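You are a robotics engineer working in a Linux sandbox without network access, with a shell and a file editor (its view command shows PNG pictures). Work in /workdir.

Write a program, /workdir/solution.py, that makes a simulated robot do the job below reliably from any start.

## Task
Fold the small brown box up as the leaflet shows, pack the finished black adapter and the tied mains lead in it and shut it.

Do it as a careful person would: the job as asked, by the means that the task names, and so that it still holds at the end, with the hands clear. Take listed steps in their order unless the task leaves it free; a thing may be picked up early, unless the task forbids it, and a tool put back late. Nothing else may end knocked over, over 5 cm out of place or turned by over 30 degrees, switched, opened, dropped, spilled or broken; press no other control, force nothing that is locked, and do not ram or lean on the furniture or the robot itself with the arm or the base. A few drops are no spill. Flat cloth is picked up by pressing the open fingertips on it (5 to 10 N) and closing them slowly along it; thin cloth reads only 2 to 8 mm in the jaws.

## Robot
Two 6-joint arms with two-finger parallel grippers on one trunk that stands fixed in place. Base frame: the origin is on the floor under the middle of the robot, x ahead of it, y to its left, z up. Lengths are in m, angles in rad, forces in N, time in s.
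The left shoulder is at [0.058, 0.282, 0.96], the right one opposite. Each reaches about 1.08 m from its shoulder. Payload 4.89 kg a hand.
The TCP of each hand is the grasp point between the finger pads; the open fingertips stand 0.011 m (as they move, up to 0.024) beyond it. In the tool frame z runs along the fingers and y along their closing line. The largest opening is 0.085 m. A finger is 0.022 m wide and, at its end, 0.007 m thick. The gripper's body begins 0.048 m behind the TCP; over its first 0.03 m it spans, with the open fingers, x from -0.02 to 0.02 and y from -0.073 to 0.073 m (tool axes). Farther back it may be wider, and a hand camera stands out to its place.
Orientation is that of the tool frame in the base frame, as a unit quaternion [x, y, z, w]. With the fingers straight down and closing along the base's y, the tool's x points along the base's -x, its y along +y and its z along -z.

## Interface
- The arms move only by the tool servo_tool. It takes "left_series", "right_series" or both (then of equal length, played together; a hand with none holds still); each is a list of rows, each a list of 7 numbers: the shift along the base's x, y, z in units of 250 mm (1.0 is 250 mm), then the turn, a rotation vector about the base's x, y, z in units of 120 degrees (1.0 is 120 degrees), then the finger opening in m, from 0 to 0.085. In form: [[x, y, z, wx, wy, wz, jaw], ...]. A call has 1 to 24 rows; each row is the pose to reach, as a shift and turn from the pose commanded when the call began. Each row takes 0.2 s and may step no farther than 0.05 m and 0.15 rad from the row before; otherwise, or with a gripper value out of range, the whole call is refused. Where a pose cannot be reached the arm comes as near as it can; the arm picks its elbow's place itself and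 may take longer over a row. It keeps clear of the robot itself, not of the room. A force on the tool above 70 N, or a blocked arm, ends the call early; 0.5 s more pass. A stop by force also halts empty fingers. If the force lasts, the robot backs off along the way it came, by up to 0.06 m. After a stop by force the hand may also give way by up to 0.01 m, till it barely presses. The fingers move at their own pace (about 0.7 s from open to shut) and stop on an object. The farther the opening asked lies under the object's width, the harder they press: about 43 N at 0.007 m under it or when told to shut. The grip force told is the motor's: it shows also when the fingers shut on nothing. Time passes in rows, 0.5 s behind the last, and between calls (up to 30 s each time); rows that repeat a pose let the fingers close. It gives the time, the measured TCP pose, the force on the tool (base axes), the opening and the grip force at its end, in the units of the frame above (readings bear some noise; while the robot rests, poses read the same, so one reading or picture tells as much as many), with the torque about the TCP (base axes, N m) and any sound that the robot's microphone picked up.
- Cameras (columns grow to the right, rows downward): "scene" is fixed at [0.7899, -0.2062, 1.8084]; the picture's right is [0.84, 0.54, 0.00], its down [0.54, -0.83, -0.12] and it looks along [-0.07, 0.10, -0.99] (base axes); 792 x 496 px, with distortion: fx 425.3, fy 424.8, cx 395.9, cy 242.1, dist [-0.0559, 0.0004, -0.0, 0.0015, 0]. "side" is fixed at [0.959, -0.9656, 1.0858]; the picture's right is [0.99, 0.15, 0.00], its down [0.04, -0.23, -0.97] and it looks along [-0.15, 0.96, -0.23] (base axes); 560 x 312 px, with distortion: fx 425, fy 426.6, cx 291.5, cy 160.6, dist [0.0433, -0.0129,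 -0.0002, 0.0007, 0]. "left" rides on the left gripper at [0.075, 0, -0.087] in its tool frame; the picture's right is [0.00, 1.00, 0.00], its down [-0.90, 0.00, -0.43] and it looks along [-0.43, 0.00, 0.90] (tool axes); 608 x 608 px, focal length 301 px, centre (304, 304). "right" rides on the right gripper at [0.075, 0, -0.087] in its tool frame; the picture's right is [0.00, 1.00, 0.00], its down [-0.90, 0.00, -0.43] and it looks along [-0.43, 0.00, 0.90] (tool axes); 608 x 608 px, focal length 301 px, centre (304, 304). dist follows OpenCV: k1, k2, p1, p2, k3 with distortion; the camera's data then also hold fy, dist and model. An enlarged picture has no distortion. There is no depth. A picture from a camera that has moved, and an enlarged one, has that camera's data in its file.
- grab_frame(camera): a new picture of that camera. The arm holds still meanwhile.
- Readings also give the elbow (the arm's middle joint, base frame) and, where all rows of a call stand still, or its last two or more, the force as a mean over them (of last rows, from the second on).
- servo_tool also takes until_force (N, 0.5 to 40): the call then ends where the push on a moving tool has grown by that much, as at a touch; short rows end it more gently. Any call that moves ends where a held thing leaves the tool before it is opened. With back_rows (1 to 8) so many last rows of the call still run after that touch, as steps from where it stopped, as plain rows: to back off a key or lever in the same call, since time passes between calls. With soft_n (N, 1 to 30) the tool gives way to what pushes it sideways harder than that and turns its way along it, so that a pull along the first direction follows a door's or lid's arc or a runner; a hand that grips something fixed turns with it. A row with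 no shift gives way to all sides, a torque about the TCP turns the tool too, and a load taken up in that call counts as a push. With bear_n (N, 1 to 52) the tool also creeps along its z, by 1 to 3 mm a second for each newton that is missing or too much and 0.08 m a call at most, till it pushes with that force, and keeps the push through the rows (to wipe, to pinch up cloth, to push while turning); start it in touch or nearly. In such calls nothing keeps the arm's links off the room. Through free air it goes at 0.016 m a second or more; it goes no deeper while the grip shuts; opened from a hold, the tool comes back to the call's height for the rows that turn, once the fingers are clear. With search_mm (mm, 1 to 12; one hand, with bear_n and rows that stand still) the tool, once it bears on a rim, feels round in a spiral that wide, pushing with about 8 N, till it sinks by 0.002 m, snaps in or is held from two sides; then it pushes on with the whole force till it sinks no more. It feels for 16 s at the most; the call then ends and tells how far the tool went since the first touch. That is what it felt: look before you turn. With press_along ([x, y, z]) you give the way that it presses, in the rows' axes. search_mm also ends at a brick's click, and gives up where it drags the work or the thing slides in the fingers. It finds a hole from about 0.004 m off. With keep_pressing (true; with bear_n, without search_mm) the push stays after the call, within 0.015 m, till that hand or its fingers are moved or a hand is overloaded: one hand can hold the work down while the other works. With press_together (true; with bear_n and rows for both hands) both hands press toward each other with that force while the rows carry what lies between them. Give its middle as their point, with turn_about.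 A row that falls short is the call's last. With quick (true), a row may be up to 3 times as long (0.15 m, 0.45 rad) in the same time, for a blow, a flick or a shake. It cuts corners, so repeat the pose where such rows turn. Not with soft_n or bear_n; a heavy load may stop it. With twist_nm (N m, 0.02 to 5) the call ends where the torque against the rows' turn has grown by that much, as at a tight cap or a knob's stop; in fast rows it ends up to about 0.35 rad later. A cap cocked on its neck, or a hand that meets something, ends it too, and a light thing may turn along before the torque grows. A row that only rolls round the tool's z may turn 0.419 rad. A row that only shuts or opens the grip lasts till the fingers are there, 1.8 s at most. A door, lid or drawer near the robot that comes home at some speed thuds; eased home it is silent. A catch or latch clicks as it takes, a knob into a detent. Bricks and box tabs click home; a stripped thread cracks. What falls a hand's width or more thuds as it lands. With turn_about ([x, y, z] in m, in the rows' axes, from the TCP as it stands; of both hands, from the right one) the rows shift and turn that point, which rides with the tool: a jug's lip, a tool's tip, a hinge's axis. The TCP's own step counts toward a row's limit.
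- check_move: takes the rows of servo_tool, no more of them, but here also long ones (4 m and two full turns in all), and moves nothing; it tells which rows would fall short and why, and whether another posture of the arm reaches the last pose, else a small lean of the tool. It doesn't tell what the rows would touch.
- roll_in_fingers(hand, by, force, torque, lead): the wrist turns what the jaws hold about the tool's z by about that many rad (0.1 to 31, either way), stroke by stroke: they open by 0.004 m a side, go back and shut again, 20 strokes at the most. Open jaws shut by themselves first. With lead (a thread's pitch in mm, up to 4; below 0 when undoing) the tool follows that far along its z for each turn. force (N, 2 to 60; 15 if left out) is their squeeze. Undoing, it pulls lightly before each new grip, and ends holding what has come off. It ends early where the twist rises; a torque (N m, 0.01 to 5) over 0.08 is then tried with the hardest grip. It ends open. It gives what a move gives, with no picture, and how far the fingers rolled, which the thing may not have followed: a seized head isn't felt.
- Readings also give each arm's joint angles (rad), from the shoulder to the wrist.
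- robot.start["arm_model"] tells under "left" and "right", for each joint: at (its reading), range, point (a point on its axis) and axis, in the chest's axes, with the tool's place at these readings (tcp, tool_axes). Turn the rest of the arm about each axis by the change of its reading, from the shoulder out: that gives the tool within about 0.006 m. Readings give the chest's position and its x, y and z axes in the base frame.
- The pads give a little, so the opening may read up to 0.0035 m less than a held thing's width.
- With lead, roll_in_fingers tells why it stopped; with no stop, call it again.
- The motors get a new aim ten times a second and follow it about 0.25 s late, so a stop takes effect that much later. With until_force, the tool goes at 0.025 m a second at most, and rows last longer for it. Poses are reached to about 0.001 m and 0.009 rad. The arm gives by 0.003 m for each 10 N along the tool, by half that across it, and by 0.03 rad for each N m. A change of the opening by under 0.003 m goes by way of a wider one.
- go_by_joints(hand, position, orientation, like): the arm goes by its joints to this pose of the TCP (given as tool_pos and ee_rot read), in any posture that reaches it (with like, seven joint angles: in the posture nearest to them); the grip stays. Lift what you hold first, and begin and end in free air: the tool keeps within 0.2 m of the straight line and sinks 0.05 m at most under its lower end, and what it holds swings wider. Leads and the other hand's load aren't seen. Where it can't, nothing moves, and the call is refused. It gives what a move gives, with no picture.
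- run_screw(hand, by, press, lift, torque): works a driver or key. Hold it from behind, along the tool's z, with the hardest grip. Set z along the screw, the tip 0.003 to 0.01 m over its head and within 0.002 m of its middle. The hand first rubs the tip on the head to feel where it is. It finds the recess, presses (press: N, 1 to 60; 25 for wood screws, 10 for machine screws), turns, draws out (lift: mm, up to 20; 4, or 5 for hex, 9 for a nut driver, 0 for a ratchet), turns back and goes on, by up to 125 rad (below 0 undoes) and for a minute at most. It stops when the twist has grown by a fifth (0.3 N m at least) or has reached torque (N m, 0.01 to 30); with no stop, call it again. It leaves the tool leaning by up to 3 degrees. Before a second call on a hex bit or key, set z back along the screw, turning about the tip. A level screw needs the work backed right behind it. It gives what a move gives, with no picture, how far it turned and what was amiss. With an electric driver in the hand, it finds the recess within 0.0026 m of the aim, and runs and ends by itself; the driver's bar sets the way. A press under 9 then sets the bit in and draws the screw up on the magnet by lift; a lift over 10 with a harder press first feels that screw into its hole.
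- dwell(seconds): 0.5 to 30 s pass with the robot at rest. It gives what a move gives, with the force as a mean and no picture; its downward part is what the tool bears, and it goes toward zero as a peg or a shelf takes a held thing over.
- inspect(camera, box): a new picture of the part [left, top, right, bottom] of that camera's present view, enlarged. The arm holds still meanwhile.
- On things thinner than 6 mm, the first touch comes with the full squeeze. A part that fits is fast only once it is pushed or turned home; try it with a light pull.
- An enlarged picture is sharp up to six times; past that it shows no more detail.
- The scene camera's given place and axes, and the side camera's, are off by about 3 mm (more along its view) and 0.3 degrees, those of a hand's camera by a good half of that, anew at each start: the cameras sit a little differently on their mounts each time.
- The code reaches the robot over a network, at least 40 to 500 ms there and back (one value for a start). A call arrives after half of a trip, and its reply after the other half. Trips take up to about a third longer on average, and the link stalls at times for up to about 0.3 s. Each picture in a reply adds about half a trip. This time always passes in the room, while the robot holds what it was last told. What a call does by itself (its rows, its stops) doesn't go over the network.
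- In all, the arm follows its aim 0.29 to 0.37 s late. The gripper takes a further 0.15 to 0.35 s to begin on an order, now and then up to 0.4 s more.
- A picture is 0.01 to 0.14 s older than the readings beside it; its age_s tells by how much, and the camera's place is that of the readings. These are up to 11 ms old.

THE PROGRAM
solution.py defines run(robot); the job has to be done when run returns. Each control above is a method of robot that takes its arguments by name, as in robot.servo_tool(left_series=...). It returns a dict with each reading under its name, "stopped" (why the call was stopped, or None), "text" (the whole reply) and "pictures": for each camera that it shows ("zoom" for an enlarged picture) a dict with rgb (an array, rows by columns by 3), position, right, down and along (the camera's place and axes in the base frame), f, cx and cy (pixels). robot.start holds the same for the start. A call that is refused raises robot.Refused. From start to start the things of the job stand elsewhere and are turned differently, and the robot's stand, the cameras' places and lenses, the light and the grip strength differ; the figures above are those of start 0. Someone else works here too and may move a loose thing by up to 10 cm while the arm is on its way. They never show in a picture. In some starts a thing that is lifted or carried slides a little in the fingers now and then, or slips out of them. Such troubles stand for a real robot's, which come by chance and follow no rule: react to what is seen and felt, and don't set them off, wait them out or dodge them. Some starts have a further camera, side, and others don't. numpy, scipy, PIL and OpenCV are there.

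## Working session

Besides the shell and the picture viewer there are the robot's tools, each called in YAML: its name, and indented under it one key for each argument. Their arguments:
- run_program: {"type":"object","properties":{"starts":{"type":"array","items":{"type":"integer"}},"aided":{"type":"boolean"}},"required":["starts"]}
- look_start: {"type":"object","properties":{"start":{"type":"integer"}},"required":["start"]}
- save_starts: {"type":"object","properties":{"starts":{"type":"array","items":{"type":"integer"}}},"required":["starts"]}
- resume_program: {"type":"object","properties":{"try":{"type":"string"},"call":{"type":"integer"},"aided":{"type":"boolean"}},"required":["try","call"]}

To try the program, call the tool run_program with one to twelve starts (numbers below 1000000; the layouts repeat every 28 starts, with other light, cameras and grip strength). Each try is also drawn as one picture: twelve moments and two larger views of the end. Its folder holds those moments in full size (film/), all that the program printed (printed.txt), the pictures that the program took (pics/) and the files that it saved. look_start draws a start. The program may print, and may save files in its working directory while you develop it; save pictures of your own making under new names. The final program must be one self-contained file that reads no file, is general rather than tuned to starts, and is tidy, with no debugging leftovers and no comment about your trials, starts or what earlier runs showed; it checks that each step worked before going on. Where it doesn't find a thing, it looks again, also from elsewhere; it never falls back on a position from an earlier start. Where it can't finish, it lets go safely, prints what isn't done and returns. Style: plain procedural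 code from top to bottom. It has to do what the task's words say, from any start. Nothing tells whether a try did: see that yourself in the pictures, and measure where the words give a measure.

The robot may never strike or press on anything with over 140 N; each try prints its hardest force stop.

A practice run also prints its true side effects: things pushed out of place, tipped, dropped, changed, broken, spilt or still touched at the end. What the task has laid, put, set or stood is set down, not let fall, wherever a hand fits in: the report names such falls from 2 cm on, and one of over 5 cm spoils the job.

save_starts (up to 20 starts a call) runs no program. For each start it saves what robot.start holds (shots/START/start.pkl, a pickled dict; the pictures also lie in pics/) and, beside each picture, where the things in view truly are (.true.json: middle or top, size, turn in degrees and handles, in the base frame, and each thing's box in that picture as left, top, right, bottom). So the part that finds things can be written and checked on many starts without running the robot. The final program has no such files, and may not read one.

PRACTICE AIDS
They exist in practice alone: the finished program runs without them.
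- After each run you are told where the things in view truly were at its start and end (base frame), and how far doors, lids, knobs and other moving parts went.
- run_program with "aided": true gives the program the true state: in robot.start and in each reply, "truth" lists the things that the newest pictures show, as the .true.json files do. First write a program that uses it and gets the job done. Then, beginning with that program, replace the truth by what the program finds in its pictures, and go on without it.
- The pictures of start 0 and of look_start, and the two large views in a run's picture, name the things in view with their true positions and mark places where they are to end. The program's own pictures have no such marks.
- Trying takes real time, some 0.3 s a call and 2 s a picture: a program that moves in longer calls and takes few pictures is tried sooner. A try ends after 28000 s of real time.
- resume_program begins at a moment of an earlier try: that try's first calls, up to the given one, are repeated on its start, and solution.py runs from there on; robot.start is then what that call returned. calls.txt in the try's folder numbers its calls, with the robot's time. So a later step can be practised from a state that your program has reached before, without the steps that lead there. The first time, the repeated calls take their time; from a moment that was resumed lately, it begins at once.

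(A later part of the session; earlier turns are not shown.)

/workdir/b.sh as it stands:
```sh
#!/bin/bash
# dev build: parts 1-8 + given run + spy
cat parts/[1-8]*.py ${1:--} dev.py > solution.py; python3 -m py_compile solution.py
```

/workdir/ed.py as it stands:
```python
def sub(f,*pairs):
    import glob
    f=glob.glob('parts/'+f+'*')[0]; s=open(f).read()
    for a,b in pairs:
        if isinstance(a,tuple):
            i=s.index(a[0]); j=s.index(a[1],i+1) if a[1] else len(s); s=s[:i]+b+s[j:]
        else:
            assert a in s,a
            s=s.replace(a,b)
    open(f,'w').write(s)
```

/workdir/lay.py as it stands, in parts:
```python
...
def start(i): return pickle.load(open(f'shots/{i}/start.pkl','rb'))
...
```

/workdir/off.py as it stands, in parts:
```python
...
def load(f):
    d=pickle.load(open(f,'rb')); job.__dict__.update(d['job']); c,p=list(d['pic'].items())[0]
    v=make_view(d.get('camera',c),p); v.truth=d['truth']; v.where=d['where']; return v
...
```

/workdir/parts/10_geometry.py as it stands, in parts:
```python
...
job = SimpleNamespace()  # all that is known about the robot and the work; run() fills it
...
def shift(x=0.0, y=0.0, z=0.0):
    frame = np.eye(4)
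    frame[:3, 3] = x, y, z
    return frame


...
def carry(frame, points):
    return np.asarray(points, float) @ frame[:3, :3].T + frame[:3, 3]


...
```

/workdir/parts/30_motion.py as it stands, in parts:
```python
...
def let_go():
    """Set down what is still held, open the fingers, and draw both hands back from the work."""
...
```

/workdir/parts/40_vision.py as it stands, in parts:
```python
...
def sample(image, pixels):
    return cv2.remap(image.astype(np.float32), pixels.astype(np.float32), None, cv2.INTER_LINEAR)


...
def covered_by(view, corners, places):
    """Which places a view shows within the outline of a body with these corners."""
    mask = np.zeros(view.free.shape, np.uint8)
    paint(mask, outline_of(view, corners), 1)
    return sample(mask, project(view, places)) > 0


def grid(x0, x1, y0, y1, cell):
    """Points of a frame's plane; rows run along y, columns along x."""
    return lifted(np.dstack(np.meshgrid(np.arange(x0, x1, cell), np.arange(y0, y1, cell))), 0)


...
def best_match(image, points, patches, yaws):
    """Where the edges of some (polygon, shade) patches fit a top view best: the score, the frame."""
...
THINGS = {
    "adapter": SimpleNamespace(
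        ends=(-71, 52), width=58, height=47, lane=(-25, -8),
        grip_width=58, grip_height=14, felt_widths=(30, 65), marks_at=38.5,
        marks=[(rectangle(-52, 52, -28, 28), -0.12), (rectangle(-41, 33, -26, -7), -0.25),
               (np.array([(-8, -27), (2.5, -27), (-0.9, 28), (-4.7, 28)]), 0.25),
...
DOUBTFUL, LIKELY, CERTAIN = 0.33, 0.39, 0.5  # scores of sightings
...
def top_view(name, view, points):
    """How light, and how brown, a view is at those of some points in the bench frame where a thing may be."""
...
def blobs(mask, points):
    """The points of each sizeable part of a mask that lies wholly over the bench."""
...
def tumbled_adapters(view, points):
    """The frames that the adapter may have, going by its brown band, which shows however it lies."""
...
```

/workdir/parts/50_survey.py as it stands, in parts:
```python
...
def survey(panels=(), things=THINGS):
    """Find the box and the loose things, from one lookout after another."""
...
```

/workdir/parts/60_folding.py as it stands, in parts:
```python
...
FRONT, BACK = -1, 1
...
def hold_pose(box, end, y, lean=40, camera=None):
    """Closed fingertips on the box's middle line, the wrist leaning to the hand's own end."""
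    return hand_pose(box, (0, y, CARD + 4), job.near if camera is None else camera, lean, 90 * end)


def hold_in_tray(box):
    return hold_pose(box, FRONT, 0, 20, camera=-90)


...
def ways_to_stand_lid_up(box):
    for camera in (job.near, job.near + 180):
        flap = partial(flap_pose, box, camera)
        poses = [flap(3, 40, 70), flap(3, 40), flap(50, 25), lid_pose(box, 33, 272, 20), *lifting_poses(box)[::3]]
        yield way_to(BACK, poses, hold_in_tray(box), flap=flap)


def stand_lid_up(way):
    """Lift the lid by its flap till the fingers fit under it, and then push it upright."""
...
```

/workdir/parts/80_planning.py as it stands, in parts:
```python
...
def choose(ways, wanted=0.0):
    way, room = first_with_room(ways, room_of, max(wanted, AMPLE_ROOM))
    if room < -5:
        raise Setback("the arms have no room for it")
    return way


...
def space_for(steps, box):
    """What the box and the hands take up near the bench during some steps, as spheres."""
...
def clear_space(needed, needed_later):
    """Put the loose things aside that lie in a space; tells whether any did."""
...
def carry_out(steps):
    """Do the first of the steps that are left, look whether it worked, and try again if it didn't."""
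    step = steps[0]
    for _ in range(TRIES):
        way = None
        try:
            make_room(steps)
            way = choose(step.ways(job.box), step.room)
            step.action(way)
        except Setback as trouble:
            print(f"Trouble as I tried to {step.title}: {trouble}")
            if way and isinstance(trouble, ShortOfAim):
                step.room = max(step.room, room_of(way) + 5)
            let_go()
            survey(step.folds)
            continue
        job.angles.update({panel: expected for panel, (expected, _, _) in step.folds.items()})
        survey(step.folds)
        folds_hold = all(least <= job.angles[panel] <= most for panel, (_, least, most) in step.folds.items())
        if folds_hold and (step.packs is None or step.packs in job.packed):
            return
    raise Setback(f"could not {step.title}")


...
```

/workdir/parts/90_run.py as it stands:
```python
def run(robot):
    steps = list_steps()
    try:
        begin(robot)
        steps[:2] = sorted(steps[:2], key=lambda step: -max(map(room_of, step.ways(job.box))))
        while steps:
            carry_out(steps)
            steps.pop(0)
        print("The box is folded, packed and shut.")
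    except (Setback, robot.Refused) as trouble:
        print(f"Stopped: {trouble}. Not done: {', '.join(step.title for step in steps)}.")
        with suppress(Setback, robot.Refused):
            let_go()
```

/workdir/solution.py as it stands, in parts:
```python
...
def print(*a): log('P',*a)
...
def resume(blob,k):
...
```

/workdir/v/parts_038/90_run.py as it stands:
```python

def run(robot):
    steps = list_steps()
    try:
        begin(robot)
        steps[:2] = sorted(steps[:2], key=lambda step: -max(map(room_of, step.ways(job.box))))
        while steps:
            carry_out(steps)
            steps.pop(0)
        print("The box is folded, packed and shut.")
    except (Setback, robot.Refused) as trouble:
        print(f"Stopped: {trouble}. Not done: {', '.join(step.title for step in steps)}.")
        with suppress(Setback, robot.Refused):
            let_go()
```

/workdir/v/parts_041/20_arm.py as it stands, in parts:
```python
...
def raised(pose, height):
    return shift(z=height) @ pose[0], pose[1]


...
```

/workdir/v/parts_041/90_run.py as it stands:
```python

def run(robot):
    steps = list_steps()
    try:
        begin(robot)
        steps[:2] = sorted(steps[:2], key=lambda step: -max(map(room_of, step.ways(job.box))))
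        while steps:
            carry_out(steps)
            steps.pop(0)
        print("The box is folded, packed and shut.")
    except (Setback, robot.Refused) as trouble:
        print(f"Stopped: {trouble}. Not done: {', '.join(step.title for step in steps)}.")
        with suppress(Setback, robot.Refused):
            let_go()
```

```bash
cd /workdir && python3 - <<'E'
from ed import sub
sub('40',(('def blobs','def tumbled_adapters'),''),
('''    for spots in blobs(thin & covered_by(view, within_rim, carry(job.bench, points + top)), points):
''','''    streaks, _ = ndimage.label(thin & covered_by(view, within_rim, carry(job.bench, points + top)), np.ones((3, 3)))
    for number in np.flatnonzero(np.bincount(streaks.ravel())[1:] > 12) + 1:
        spots = points[streaks == number][:, :2]
'''),
(('def tumbled_leads',None),'''def is_tied_bundle(shade, points, frame):
    """Whether a top view shows a dark bar with a white tie at a frame, as the lead does however it lies."""
    def patch(*bounds):
        return sample(shade, (carry(frame, grid(*bounds, 1)) - points[0, 0])[..., :2] / cell_of(points))

    beside = min(np.median(patch(-45, 45, 19, 27)), np.median(patch(-45, 45, -26, -18)))
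    return beside - np.median(patch(-48, 42, -9, 10)) > 0.35 and patch(-6, 15, -10, 11).max() > 0.4


def search_thing(name, view, points, yaws):
    """How well a thing is seen over some points of the bench, and its frame."""
    shade, _ = top_view(name, view, points + (0, 0, THINGS[name].marks_at))
    score, frame = best_match(shade, points, THINGS[name].marks, yaws)
    if name == "adapter" and score < LIKELY:
        for tumbled in tumbled_adapters(view, points):
            return LIKELY, tumbled
    if name == "lead" and FAINT < score < LIKELY and is_tied_bundle(shade, points, frame):
        score = LIKELY
    return score, job.bench @ frame


'''),('DOUBTFUL, LIKELY, CERTAIN = 0.33','FAINT, DOUBTFUL, LIKELY, CERTAIN = 0.28, 0.33'),
('top, cell = (0, 0, 52), points[0, 1, 0] - points[0, 0, 0]','top = (0, 0, 52)'),('round(12 / cell)','round(12 / cell_of(points))'),
('cell, fine = points[0, 1, 0] - points[0, 0, 0], 6','cell, fine = cell_of(points), 6'),
('def from_above','''def cell_of(points):
    return points[0, 1, 0] - points[0, 0, 0]


def from_above'''))
sub('60',('''def hold_in_tray(box):
    return hold_pose(box, FRONT, 0, 20, camera=-90)
''','''def hold_in_tray(box):
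    """Closed fingertips on the box's floor, or on the adapter once that lies there."""
    if "adapter" in job.packed:
        return raised(hold_pose(box, FRONT, -16, 20, camera=-90), THINGS["adapter"].height)
    return hold_pose(box, FRONT, 0, 20, camera=-90)
'''))
sub('80',('''            let_go()
            survey(step.folds)
            continue
''','''            let_go()
            if step.packs:
                with suppress(Setback):  # a thing that lies on the lid can tip the box out of its known shape
                    survey(["back wall"])
            else:
                survey(step.folds)
            continue
'''),
('''    if name and name not in job.things:
        job.things[name] = job.box @ shift(y=190)  # the one place that no camera sees is under the lid
''','''    if name and name not in job.things and job.angles["back wall"] > 10:
        job.things[name] = job.box @ shift(y=190)  # the one place that no camera sees is under the lid
'''),
('''def make_room(steps):''','''def prop_lid_if_sunk():
    """Stand the lid up anew if something has pressed it too flat for the fingers to get under it."""
    if job.angles["back wall"] < 12:
        stand_lid_up(choose(ways_to_stand_lid_up(job.box)))
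        survey(["back wall"])


def make_room(steps):'''),
('''    if steps[0].folds and clear_space(space_for(steps[:1], job.box), space_for(steps, job.box)):
        survey()
''','''    if steps[0].folds and clear_space(space_for(steps[:1], job.box), space_for(steps, job.box)):
        survey()
    if steps[0].action is shut_lid:
        prop_lid_if_sunk()
'''))
E
grep -h "slide_adapter_into_lane>lower" runs/044*/log.txt | cut -c1-110; grep -A3 "DROPPED" runs/044*/log.txt | grep "pic right" | cut -c1-60;  grep -A6 "DROPPED" runs/044*/log.txt | grep "pic right" | cut -c1-60
```

```text
   . 266 727 slide_adapter_into_lane>lower_until_touch TOUCH l [ 4.1 5.1 48.6] F[-0.3 -0.3 0.9] j40.2  
   . 250 696 slide_adapter_into_lane>lower_until_touch TOUCH r [10.3 3.2 48.5] F[ 0.4 -0.1 1.3] j40.4  
   . 303 862 slide_adapter_into_lane>lower_until_touch TOUCH r [ 9.5 3.7 59.4] F[-0.5 -0.4 1.3] j39.6  
   . 315 891 slide_adapter_into_lane>lower_until_touch TOUCH r [ 17.5 -17.1 59.5] F[-0.2 0.1 0.7] j39.5  
   . 365 981 slide_adapter_into_lane>lower_until_touch TOUCH r [ 2.5 5.2 59.9] F[0.1 0. 1.2] j40.5  
   . 251 746 slide_adapter_into_lane>lower_until_touch TOUCH r [13.7 -0.6 59.6] F[-0.2 0.3 0.6] j39.7  
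   . 311 818 slide_adapter_into_lane>lower_until_touch TOUCH r [ 0.9 6.9 59.4] F[-0.4 0.9 0.6] j40.2  
   . 275 747 slide_adapter_into_lane>lower_until_touch TOUCH r [ 8.1 10.2 59.9] F[-0.4 0.8 0.3] j39.5  
runs/044_start0/log.txt-   . 287 survey>look_from pic right 
runs/044_start14/log.txt-   . 274 survey>look_from pic right
runs/044_start19/log.txt-   . 282 survey>look_from pic right
runs/044_start19/log.txt-   . 338 survey>look_from pic right
runs/044_start22/log.txt-   . 245 survey>look_from pic right
runs/044_start22/log.txt-   . 387 survey>look_from pic right
runs/044_start27/log.txt-   . 245 survey>look_from pic right
runs/044_start5/log.txt-   . 260 survey>look_from pic right 
runs/044_start5/log.txt-   . 334 survey>look_from pic right 
runs/044_start8/log.txt-   . 253 survey>look_from pic right 
runs/044_start8/log.txt-   . 300 survey>look_from pic right 
runs/044_start9/log.txt-   . 246 survey>look_from pic right 
```

```bash
cd /workdir && python3 - <<'E'
from ed import sub
sub('50',('''    """Whether a thing lies in the box, or on its back wall or its lid."""
    x, y, z = carry(np.linalg.inv(job.box), frame[:3, 3])
    return z > 10 or (abs(x) < 86 and -62 < y < 118)
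''','''    """Whether a thing lies in the box, or on its back wall or its lid."""
    x, y, z = carry(np.linalg.inv(job.box), frame[:3, 3])
    return z > 10 or (abs(x) < 86 and -62 < y < (118 if lid_is_raised() else 235))
'''),('def is_on_box','''def lid_is_raised():
    return job.angles.get("back wall", 0) > 12


def is_on_box'''))
sub('80',(' and job.angles["back wall"] > 10:',' and lid_is_raised():'),(('def prop_lid_if_sunk','def make_room'),''),
('''    if steps[0].action is shut_lid:
        prop_lid_if_sunk()
''','''    if steps[0].action is shut_lid and not lid_is_raised():
        stand_lid_up(choose(ways_to_stand_lid_up(job.box)))
        survey(["back wall"])
'''))
E
cat > ex.py <<'E'
# ex.py run:n ... : solution = parts + dev + the job states of those pictures
import sys,pickle,base64,os
B=[]
for a in sys.argv[1:]:
    d,n=a.split(':')
    j=pickle.load(open(f'runs/{d}/p{int(n):03d}.pkl','rb'))['job']; j['reading']={a:b for a,b in j['reading'].items() if a not in('pictures','truth')}
    B.append((j['reading']['t'],base64.b64encode(pickle.dumps(j)),['pack the adapter','pack the lead','shut the lid'][len(j['packed'])]))
os.system('./b.sh parts/90_run.py')
open('solution.py','a').write(f'BL={B!r}\n_r2=run\ndef run(robot):\n    resume(*min(BL,key=lambda b:abs(b[0]-robot.start["t"]))[1:]); _r2(robot)\n')
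os.system('python3 -m py_compile solution.py'); print([b[::2] for b in B])
E
grep -A9 "DROP lead" runs/041_start22/log.txt | grep "pic right"; python3 ex.py 044_start22:245 044_start27:245 044_start14:274 044_start9:246 041_start22:287 044_start0:287; python3 t21.py lead
```

```text
[(699.2, 'pack the adapter'), (725.1, 'pack the adapter'), (753.1, 'pack the lead'), (756.9, 'pack the adapter'), (784.1, 'pack the lead'), (766.2, 'pack the lead')]Traceback (most recent call last):
  File "/workdir/t21.py", line 13, in <module>
    T=list((tumbled_adapters if name=='adapter' else tumbled_leads)(v,pts)); D=lambda fr:np.linalg.norm(fr[:2,3]-c[:2])<32
                                                     ^^^^^^^^^^^^^
NameError: name 'tumbled_leads' is not defined
```

```bash
cd /workdir && sed -i 's/else tumbled_leads)/else lambda *a:[])/' t21.py && python3 t21.py lead; grep " 28[5-7] " runs/041_start22/log.txt | cut -c1-60 | tail -3
```

```text
(False, 'WRONG') 2 38_2/p229 41_5/p260
(False, 'missed') 11 38_2/p298 38_25/p291 41_22/p286 44_0/p287 44_14/p278 44_19/p373 44_22/p386 44_22/p387 44_5/p334
(False, 'none') 26
(False, 'ok') 41
(True, 'WRONG') 1 44_5/p483
(True, 'missed') 8 41_22/p293 41_22/p303 41_22/p316 41_22/p326 41_22/p339 41_22/p374 44_0/p313 44_22/p406
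(True, 'none') 19
(True, 'ok') 37
   . 285 784 look_from>travel  l [ 4.6 253.7 330.4] F[-0.5 1
   . 286 survey>look_from pic left 
   . 287 survey>look_from pic right 
```

resume_program:
  try: "044_start22"
  call: 245
  aided: true

```text
start 22: the program ran to its end; ended at 959 s after 113 calls; force stops 0; side effects: none; picture: runs/045_start22/film.png
truly, at the start (base frame, m): small brown box middle [0.711, -0.068, 0.741], turned 74.0 degrees; finished black adapter middle [0.953, -0.16, 0.764], turned -179.0 degrees; small brown box inside top [0.71, -0.068, 0.742], turned 74.0 degrees; tied mains lead middle [0.381, 0.196, 0.754], turned 143.0 degrees; line lamp switch rocker middle [0.767, 0.343, 1.193], turned to 7.0 degrees (shut -7.0, open 7.0); leaflet middle [0.76, 0.217, 0.883], turned -41.0 degrees; small brown box left back ear middle [0.595, -0.154, 0.741], turned to 0.0 degrees (shut 90.0, open 0.0); small brown box left side middle [0.68, -0.178, 0.741], turned to -0.0 degrees (shut 90.0, open 0.0); small brown box left lid wing middle [0.51, -0.119, 0.741], turned to 0.0 degrees (shut 90.0, open 0.0); small brown box right back ear middle [0.656, 0.065, 0.741], turned to 0.0 degrees (shut 90.0, open 0.0); small brown box left front ear middle [0.766, -0.202, 0.741], turned to -0.0 degrees (shut 90.0, open 0.0); small brown box back wall middle [0.624, -0.044, 0.741], turned to -0.0 degrees (shut 90.0, open 0.0); small brown box right lid wing middle [0.566, 0.08, 0.741], turned to 0.0 degrees (shut 90.0, open 0.0); small brown box right side middle [0.742, 0.041, 0.741], turned to -0.0 degrees (shut 90.0, open 0.0); small brown box lid middle [0.541, -0.021, 0.741], turned to -0.0 degrees (shut 90.0, open 0.0); small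 brown box front wall middle [0.798, -0.093, 0.741], turned to -0.0 degrees (shut 90.0, open 0.0)
truly, at the end (base frame, m): small brown box middle [0.659, -0.047, 0.741], turned 32.0 degrees; finished black adapter middle [0.668, -0.068, 0.765], turned -57.0 degrees; small brown box inside top [0.658, -0.046, 0.742], turned 32.0 degrees; tied mains lead middle [0.636, -0.015, 0.756], turned 33.0 degrees; small brown box wall top middle [0.691, -0.098, 0.797], turned to 87.5 degrees (shut 90.0, open 0.0); line lamp switch rocker middle [0.767, 0.343, 1.193], turned to 7.0 degrees (shut -7.0, open 7.0); small brown box right front ear middle [0.738, -0.068, 0.768], turned to 89.6 degrees (shut 90.0, open 0.0); small brown box front wall middle [0.692, -0.1, 0.769], turned to 89.5 degrees (shut 90.0, open 0.0); small brown box lid flap middle [0.687, -0.092, 0.772], turned to 87.4 degrees (shut 90.0, open 0.0); leaflet middle [0.764, 0.221, 0.883], turned -41.0 degrees; small brown box inner wall middle [0.689, -0.095, 0.77], turned to 91.8 degrees (shut 90.0, open 0.0); small brown box lid middle [0.656, -0.042, 0.796], turned to 92.5 degrees (shut 90.0, open 0.0); small brown box left front ear middle [0.643, -0.128, 0.768], turned to 89.6 degrees (shut 90.0, open 0.0); small brown box back wall middle [0.625, 0.007, 0.769], turned to 87.9 degrees (shut 90.0, open 0.0); small brown box left back ear middle [0.579, -0.026, 0.768], turned to 89.5 degrees (shut 90.0, open 0.0); small brown box right lid wing middle [0.727, -0.001, 0.776], turned to 91.8 degrees (shut 90.0, open 0.0)
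truly, parts that move: line lamp switch rocker turns from -7 (shut) to 7 (open) degrees: 7 at the start, 7 to 7 on the way, 7 at the end; small brown box left back ear turns from 90 (shut) to 0 (open) degrees: 0 at the start, -71.5 to 150.1 on the way, 89.5 at the end; small brown box left side turns from 90 (shut) to 0 (open) degrees: -0 at the start, -0 to 161 on the way, 90.5 at the end; small brown box left lid wing turns from 90 (shut) to 0 (open) degrees: 0 at the start, 0 to 155.5 on the way, 92.8 at the end; small brown box right back ear turns from 90 (shut) to 0 (open) degrees: 0 at the start, -69.7 to 150.1 on the way, 89.6 at the end; small brown box left front ear turns from 90 (shut) to 0 (open) degrees: -0 at the start, -71.5 to 149.8 on the way, 89.6 at the end; small brown box back wall turns from 90 (shut) to 0 (open) degrees: -0 at the start, -1.1 to 90.4 on the way, 87.9 at the end; small brown box right lid wing turns from 90 (shut) to 0 (open) degrees: 0 at the start, 0 to 154.1 on the way, 91.8 at the end
```

resume_program:
  try: "044_start14"
  call: 274
  aided: true

```text
start 14: the program ran to its end; ended at 998 s after 108 calls; force stops 0; side effects: none; picture: runs/046_start14/film.png
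truly, at the start (base frame, m): small brown box middle [0.5, -0.029, 0.741], turned -3.0 degrees; finished black adapter middle [0.645, -0.331, 0.764], turned 110.0 degrees; small brown box inside top [0.5, -0.028, 0.742], turned -3.0 degrees; tied mains lead middle [0.649, 0.309, 0.754], turned 113.0 degrees; small brown box right lid wing middle [0.612, 0.146, 0.741], turned to 0.0 degrees (shut 90.0, open 0.0); small brown box lid flap middle [0.512, 0.23, 0.741], turned to -0.0 degrees (shut 90.0, open 0.0); leaflet middle [0.786, 0.003, 0.883], turned -91.0 degrees; small brown box lid middle [0.508, 0.148, 0.741], turned to -0.0 degrees (shut 90.0, open 0.0); small brown box right back ear middle [0.618, 0.055, 0.741], turned to 0.0 degrees (shut 90.0, open 0.0); white adapter cover middle [0.668, -0.56, 0.749], turned 1.0 degrees; white adapter cover middle [0.574, -0.568, 0.749], turned -2.0 degrees; small brown box inner wall middle [0.493, -0.179, 0.741], turned to -0.0 degrees (shut 90.0, open 0.0); small brown box back wall middle [0.504, 0.061, 0.741], turned to -0.0 degrees (shut 90.0, open 0.0); small brown box right front ear middle [0.609, -0.123, 0.741], turned to -0.0 degrees (shut 90.0, open 0.0); small brown box wall top middle [0.494, -0.149, 0.741], turned to -0.0 degrees (shut 90.0, open 0.0); white adapter cover middle [0.48, -0.562, 0.749], turned 3.0 degrees
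truly, at the end (base frame, m): small brown box middle [0.511, -0.004, 0.741], turned -23.0 degrees; finished black adapter middle [0.481, -0.017, 0.765], turned -108.0 degrees; small brown box inside top [0.511, -0.003, 0.742], turned -23.0 degrees; tied mains lead middle [0.526, 0.036, 0.756], turned -25.0 degrees; small brown box lid flap middle [0.604, 0.219, 0.77], turned to 72.3 degrees (shut 90.0, open 0.0); small brown box left lid wing middle [0.504, 0.193, 0.766], turned to 91.3 degrees (shut 90.0, open 0.0); small brown box wall top middle [0.488, -0.059, 0.797], turned to 89.0 degrees (shut 90.0, open 0.0); small brown box right front ear middle [0.54, -0.081, 0.769], turned to 89.6 degrees (shut 90.0, open 0.0); small brown box lid middle [0.579, 0.159, 0.746], turned to -0.8 degrees (shut 90.0, open 0.0); small brown box right lid wing middle [0.661, 0.127, 0.766], turned to 74.9 degrees (shut 90.0, open 0.0); small brown box right side middle [0.59, -0.037, 0.769], turned to 89.2 degrees (shut 90.0, open 0.0); small brown box front wall middle [0.487, -0.061, 0.769], turned to 89.5 degrees (shut 90.0, open 0.0); small brown box inner wall middle [0.489, -0.057, 0.769], turned to 90.3 degrees (shut 90.0, open 0.0); small brown box left back ear middle [0.483, 0.082, 0.769], turned to 73.2 degrees (shut 90.0, open 0.0); leaflet middle [0.786, 0.003, 0.883], turned -91.0 degrees; small brown box left front ear middle [0.435, -0.037, 0.769], turned to 89.6 degrees (shut 90.0, open 0.0)
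truly, parts that move: small brown box right lid wing turns from 90 (shut) to 0 (open) degrees: 0 at the start, 0 to 155.9 on the way, 74.9 at the end; small brown box lid flap turns from 90 (shut) to 0 (open) degrees: -0 at the start, -0 to 124.1 on the way, 72.3 at the end; small brown box lid turns from 90 (shut) to 0 (open) degrees: -0 at the start, -1.1 to 14.7 on the way, -0.8 at the end; small brown box right back ear turns from 90 (shut) to 0 (open) degrees: 0 at the start, -68.3 to 149.4 on the way, 88 at the end; small brown box inner wall turns from 90 (shut) to 0 (open) degrees: -0 at the start, -0 to 104.8 on the way, 90.3 at the end; small brown box back wall turns from 90 (shut) to 0 (open) degrees: -0 at the start, -0.2 to 90.4 on the way, 2.7 at the end; small brown box right front ear turns from 90 (shut) to 0 (open) degrees: -0 at the start, -68.3 to 150.1 on the way, 89.6 at the end; small brown box wall top turns from 90 (shut) to 0 (open) degrees: -0 at the start, -0 to 101.9 on the way, 89 at the end
```

```bash
cd /workdir && ./sm.sh '04[56]' 170 | grep -v RESUMED | sed 's/Trouble as I tried to//'
```

```text
00:19:45
== 045_start22

 Ca-
P  pack the adapter: the adapter is no longer where it was
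 BW=-999(26) LS=-999(91) LB=-999(90) Ca+[-20 -5 8] B slid to [193 33 -13] e1.4 BW26 Ca+[-16 -4 11]
P  pack the adapter: the adapter lay on its side
 e1.7 BW26 Ca+[-14 -5 -149] Ca+[-18 -6 -152]
P  pack the adapter: the adapter lay on its side
 e1.5 BW26 Ca+[-0 -3 3] T adapter [10 4 -0] e1.4 BW26 Ca+[0 -1 -1] Ca+[-1 -2 -1] B lane True [-2 -16 -3] e1.6; Cl+[-1 -1 -1] T lead [7 37 0] BW26 Cl+[-2 -1 -1] B lane True [-2 39 -0].; e1.6 BW88 FL=87(95);
P The box is folded, packed and shut.
== 046_start14

 Cl-
P  pack the lead: the lead is no longer where it was
 BW-0 LS=-999(90) Cl+[2 1 1] Cl+[-2 -0 1] T lead [7 37 0] BW4 LB=76(89) Cl+[-2 -1 -1] LB=72(89) Cl+[-3 -0 -1] T lead [7 37 -0] e4.0 BW1 LB=73(89) Cl+[-2 -1 0] e1.4 LB=73(88) Cl+[0 1 0] T lead [7 37 -0] BW3 LB=73(88) Cl+[1 -1 -0] B lane True [2 41 -3] e1.4 LB=73(88);
P  shut the lid: the holding hand did not come down on flat card
 e1.5 BW3 LB=73(88)
P  shut the lid: the holding hand did not come down on flat card
 e1.6 BW3 LB=73(88)
P  shut the lid: the holding hand did not come down on flat card
 BW3 LB=73(88)
P  shut the lid: the holding hand did not come down on flat card
 BW3 LB=73(87)
P Stopped: could not shut the lid. Not done: shut the lid.
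```

```bash
cd /workdir && ls && wc -l parts/*.py && cat runs/046_start14/log.txt | tail -80
```

```text
__pycache__
b.sh
band.py
cal_run.py
dev.py
drop.py
e1.py
e1b.py
ed.py
ex.py
geo.py
lay.py
lg.sh
mk.sh
mont.py
off.py
parts
pics
pm.py
rs.py
runs
shots
sm.sh
solution.py
src
start0
t1.py
t10.py
t11.py
t12.py
t13.py
t14.py
t15.py
t16.py
t17.py
t18.py
t19.py
t2.py
t20.py
t21.py
t22.py
t23.py
t3.py
t4.py
t5.py
t6.py
t7.py
t8.py
t9.py
v
  169 parts/10_geometry.py
  113 parts/20_arm.py
  203 parts/30_motion.py
  330 parts/40_vision.py
  178 parts/50_survey.py
  298 parts/60_folding.py
  180 parts/70_carrying.py
  256 parts/80_planning.py
   13 parts/90_run.py
 1740 total
T lead [ 7. 37. -0.]
   . 41 872 look_from>travel  l [ 44.9 265.9 321.8] F[ 0.1 -0.1 -0.2] j85.0 r [ 75.3 -164.8 330. ] F[ 0.6 -0.1 0.4] j85.0 RB=92 BW=1 
   . 42 873 look_from>travel  l [ 47. 275.3 331.2] F[-0.3 -0.4 0.3] j85.0 r [ 75.3 -164.9 330. ] F[-0.6 0.2 -0.2] j85.0  
   . 43 survey>look_from pic left 
   . 44 survey>look_from pic right 
S  0.96 [-4. -0.1 -0.1] BW=1(2) LB=73(89)
   . 45 882 hover_and_look>travel  l [-31.6 255.1 330.2] F[-0.8 -0.3 -0.2] j85.0 r [ 3.2 21.8 123. ] F[-0.6 -0.1 -0.6] j85.0  
   . 46 882 hover_and_look>travel  l [-31.6 255.1 330.2] F[-0.7 0. -0.2] j85.0 r [ 3.4 21.8 123.1] F[0.6 0. 0.6] j85.0  
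   . 47 f>look_closely pic right 
C lead True [-2. -1.  0.]
   . 48 889 look_from>travel  l [-32.6 254.2 330.3] F[ 0.8 0.7 -0.5] j85.0 r [ 133.6 -154.4 329.9] F[-0.4 -0.2 -0.4] j85.0  
   . 49 890 look_from>travel  l [-32.6 254.2 330.3] F[0.5 0.2 0.3] j85.0 r [ 133.5 -154.1 329.8] F[ 0.2 -0. 0. ] j85.0  
   . 50 survey>look_from pic left 
   . 51 survey>look_from pic right 
S  0.91 [-1.4 0.6 -0.1] LB=73(88)
   . 52 895 pick_up>travel  l [ 9.2 62.7 119.1] F[ 0.5 0. -0.3] j85.0 r [ 134.6 -153.9 329.9] F[ 0.5 1.3 -0.2] j85.0  
   . 53 f>look_closely pic left 
C lead True [0. 1. 0.]
   . 54 898 take_to>pick_up  l [11.7 65.1 94.2] F[ 0.3 -0.5 -0.1] j47.1  
   . 55 904 pick_up>lower_until_touch  l [11.9 65.1 10. ] F[-0.2 0.2 0.5] j47.1  
   . 56 906 take_to>pick_up  l [11.6 65.1 7.7] F[-1.1 0.5 0.1] j25.5 RB=88 
   . 57 909 set_down>travel  l [ 7.2 39.3 105.7] F[ 0. -0.1 -1.2] j24.7  
   . 58 914 set_down>lower_until_touch TOUCH l [ 7. 38.9 16.5] F[-0.5 -1. 0.7] j24.7 BW=3 
   . 59 917 set_down>set_jaw  l [ 7. 39. 16.7] F[0.3 0.2 0.2] j29.4  
   . 60 918 take_to>set_down  l [ 5.9 56.4 90.2] F[ 0.7 0.1 -0.3] j29.4  
T lead [ 7. 37. -0.]
   . 61 921 look_from>travel  l [-31.7 254. 330.2] F[-0.2 -0.1 -0.6] j85.0 r [ 134.3 -153.5 330.1] F[-0.1 -0. 0.3] j85.0  
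   . 62 survey>look_from pic left 
   . 63 survey>look_from pic right 
S  0.92 [-1.1 0.6 -0.2] BW=3(2) LB=73(88)
   . 64 926 hover_and_look>travel  l [ 4. 41.7 122.9] F[-0.8 0.3 0.7] j85.0 r [ 134. -152.7 330.1] F[-0.3 -0.4 0.3] j85.0  
   . 65 f>look_closely pic left 
C lead True [ 1. -1. -0.]
B lane True [ 2. 41. -3.]
   . 66 930 look_from>travel  l [-33.9 254.4 329.5] F[ 0.3 -0.5 -0.3] j85.0 r [ 134.8 -152.2 330. ] F[-0.7 0.4 -1.1] j85.0  
   . 67 survey>look_from pic left 
   . 68 survey>look_from pic right 
S  0.94 [-1.4 0.5 -0.2] LB=73(88)
D 930 pack the lead
   . 69 934 take_places>travel  l [ 0.5 251.5 85.7] F[-0.1 0.3 -0.2] j40.5 r [ 0.2 -16.5 86.5] F[ 0.8 -0. -0.3] j0.1  
   . 70 937 take_places>lower_until_touch  r [ -0.4 -15.4 44.3] F[-0.3 1.1 1.5] j0.1  
P Trouble as I tried to shut the lid: the holding hand did not come down on flat card
   . 71 939 let_go>set_jaw  l [ 0.4 251.8 87.6] F[ 0.5 0.2 -0.1] j52.4  
   . 73 941 let_go>draw_back  l [ -0.4 268.8 156. ] F[0.1 0. 0.7] j52.4  
   . 75 943 let_go>draw_back  r [ -0.2 -40.3 110.4] F[ 0.6 -0.1 -0.1] j0.1  
   . 76 946 look_from>travel  l [-34.9 253.4 329.7] F[-0.8 -1.2 -0.2] j85.0 r [ 134.7 -151.4 330.8] F[ 0.4 -0.2 -0.5] j85.0  
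   . 77 survey>look_from pic left 
   . 78 survey>look_from pic right 
S  0.93 [-1.5 0.5 -0.3] BW=3(2) LID=-1(0) FL=72(73) LB=73(88)
   . 79 952 take_places>travel  l [ 0.4 252.5 85.2] F[0.4 0.2 1.6] j40.2 r [ -0.2 -16.3 86.6] F[-0.7 0.3 0.1] j0.4  
   . 80 955 take_places>lower_until_touch  r [ -0.3 -16.2 44. ] F[ 0.2 -0.6 -0.8] j0.4  
P Trouble as I tried to shut the lid: the holding hand did not come down on flat card
   . 81 957 let_go>set_jaw  l [ 0.3 252.8 87.2] F[-0.7 0.2 -0.8] j52.5  
   . 83 959 let_go>draw_back  l [ -0.4 270.4 155.8] F[ 0.3 0.1 -0.2] j52.5  
   . 85 960 let_go>draw_back  r [ 0.4 -39.8 109.2] F[ 0. 0.4 -0.3] j0.4  
   . 86 964 look_from>travel  l [-33.8 253.2 330.2] F[ 0.1 -0.2 -0.5] j85.0 r [ 133.7 -151.9 328.8] F[ 0. 0.2 -0.3] j85.0  
   . 87 survey>look_from pic left 
   . 88 survey>look_from pic right 
S  0.96 [-1.6 0.7 -0.2] BW=3(3) LID=-1(-1) FL=72(73) LB=73(88)
   . 89 969 take_places>travel  l [ -0.2 252.3 86. ] F[0.4 0.4 0.3] j40.2 r [ -0.4 -16.2 87.1] F[-1. 0.3 -0.3] j0.0  
   . 90 972 take_places>lower_until_touch  r [ 0.9 -16.2 44.5] F[-0.8 0.2 -0.2] j0.0  
P Trouble as I tried to shut the lid: the holding hand did not come down on flat card
   . 91 974 let_go>set_jaw  l [ -0.4 252.5 87.8] F[ 1.2 -1.1 -0.4] j52.3  
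   . 93 976 let_go>draw_back  l [ -0.2 269.9 155.6] F[ 0.5 -0.8 0.1] j52.3  
   . 95 978 let_go>draw_back  r [ 0.9 -40.1 109.9] F[ 1.1 0.3 -1. ] j0.0  
   . 96 981 look_from>travel  l [-34.4 253.5 329.8] F[-0.7 0.2 0.8] j85.0 r [ 135.4 -152.7 330. ] F[0.3 0.1 0.3] j85.0  
   . 97 survey>look_from pic left 
   . 98 survey>look_from pic right 
S  0.94 [-1.2 0.7 -0.3] BW=3(2) LID=-1(0) FL=72(73) LB=73(88)
   . 99 986 take_places>travel  l [ -0.2 252.2 85.1] F[-0.1 0.4 -0.3] j40.4 r [ 0.2 -15.8 85.8] F[-0.1 0.3 0.1] j0.0  
   . 100 989 take_places>lower_until_touch  r [ 0.9 -16.1 44.8] F[0.2 0.6 0.9] j0.0  
P Trouble as I tried to shut the lid: the holding hand did not come down on flat card
   . 101 991 let_go>set_jaw  l [ -0.5 252.7 87. ] F[-0.2 -0.4 0.2] j52.4  
   . 103 993 let_go>draw_back  l [ -0.3 269.8 155. ] F[-0. -0.8 -0.4] j52.4  
   . 105 995 let_go>draw_back  r [ 0.6 -39.4 110.5] F[-0.3 0.3 0. ] j0.0  
   . 106 998 look_from>travel  l [-34.7 253. 330.1] F[0.4 0.2 0.9] j85.0 r [ 134.9 -153.1 330.3] F[ 0.1 -0.7 0. ] j85.0  
   . 107 survey>look_from pic left 
   . 108 survey>look_from pic right 
S  0.96 [-0.7 0.8 -0.2] BW=3(3) LID=-1(-0) FL=72(73) LB=73(87)
P Stopped: could not shut the lid. Not done: shut the lid.
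```

```bash
cd /workdir && cat parts/90_run.py
```

```text
def run(robot):
    steps = list_steps()
    try:
        begin(robot)
        steps[:2] = sorted(steps[:2], key=lambda step: -max(map(room_of, step.ways(job.box))))
        while steps:
            carry_out(steps)
            steps.pop(0)
        print("The box is folded, packed and shut.")
    except (Setback, robot.Refused) as trouble:
        print(f"Stopped: {trouble}. Not done: {', '.join(step.title for step in steps)}.")
        with suppress(Setback, robot.Refused):
            let_go()
```

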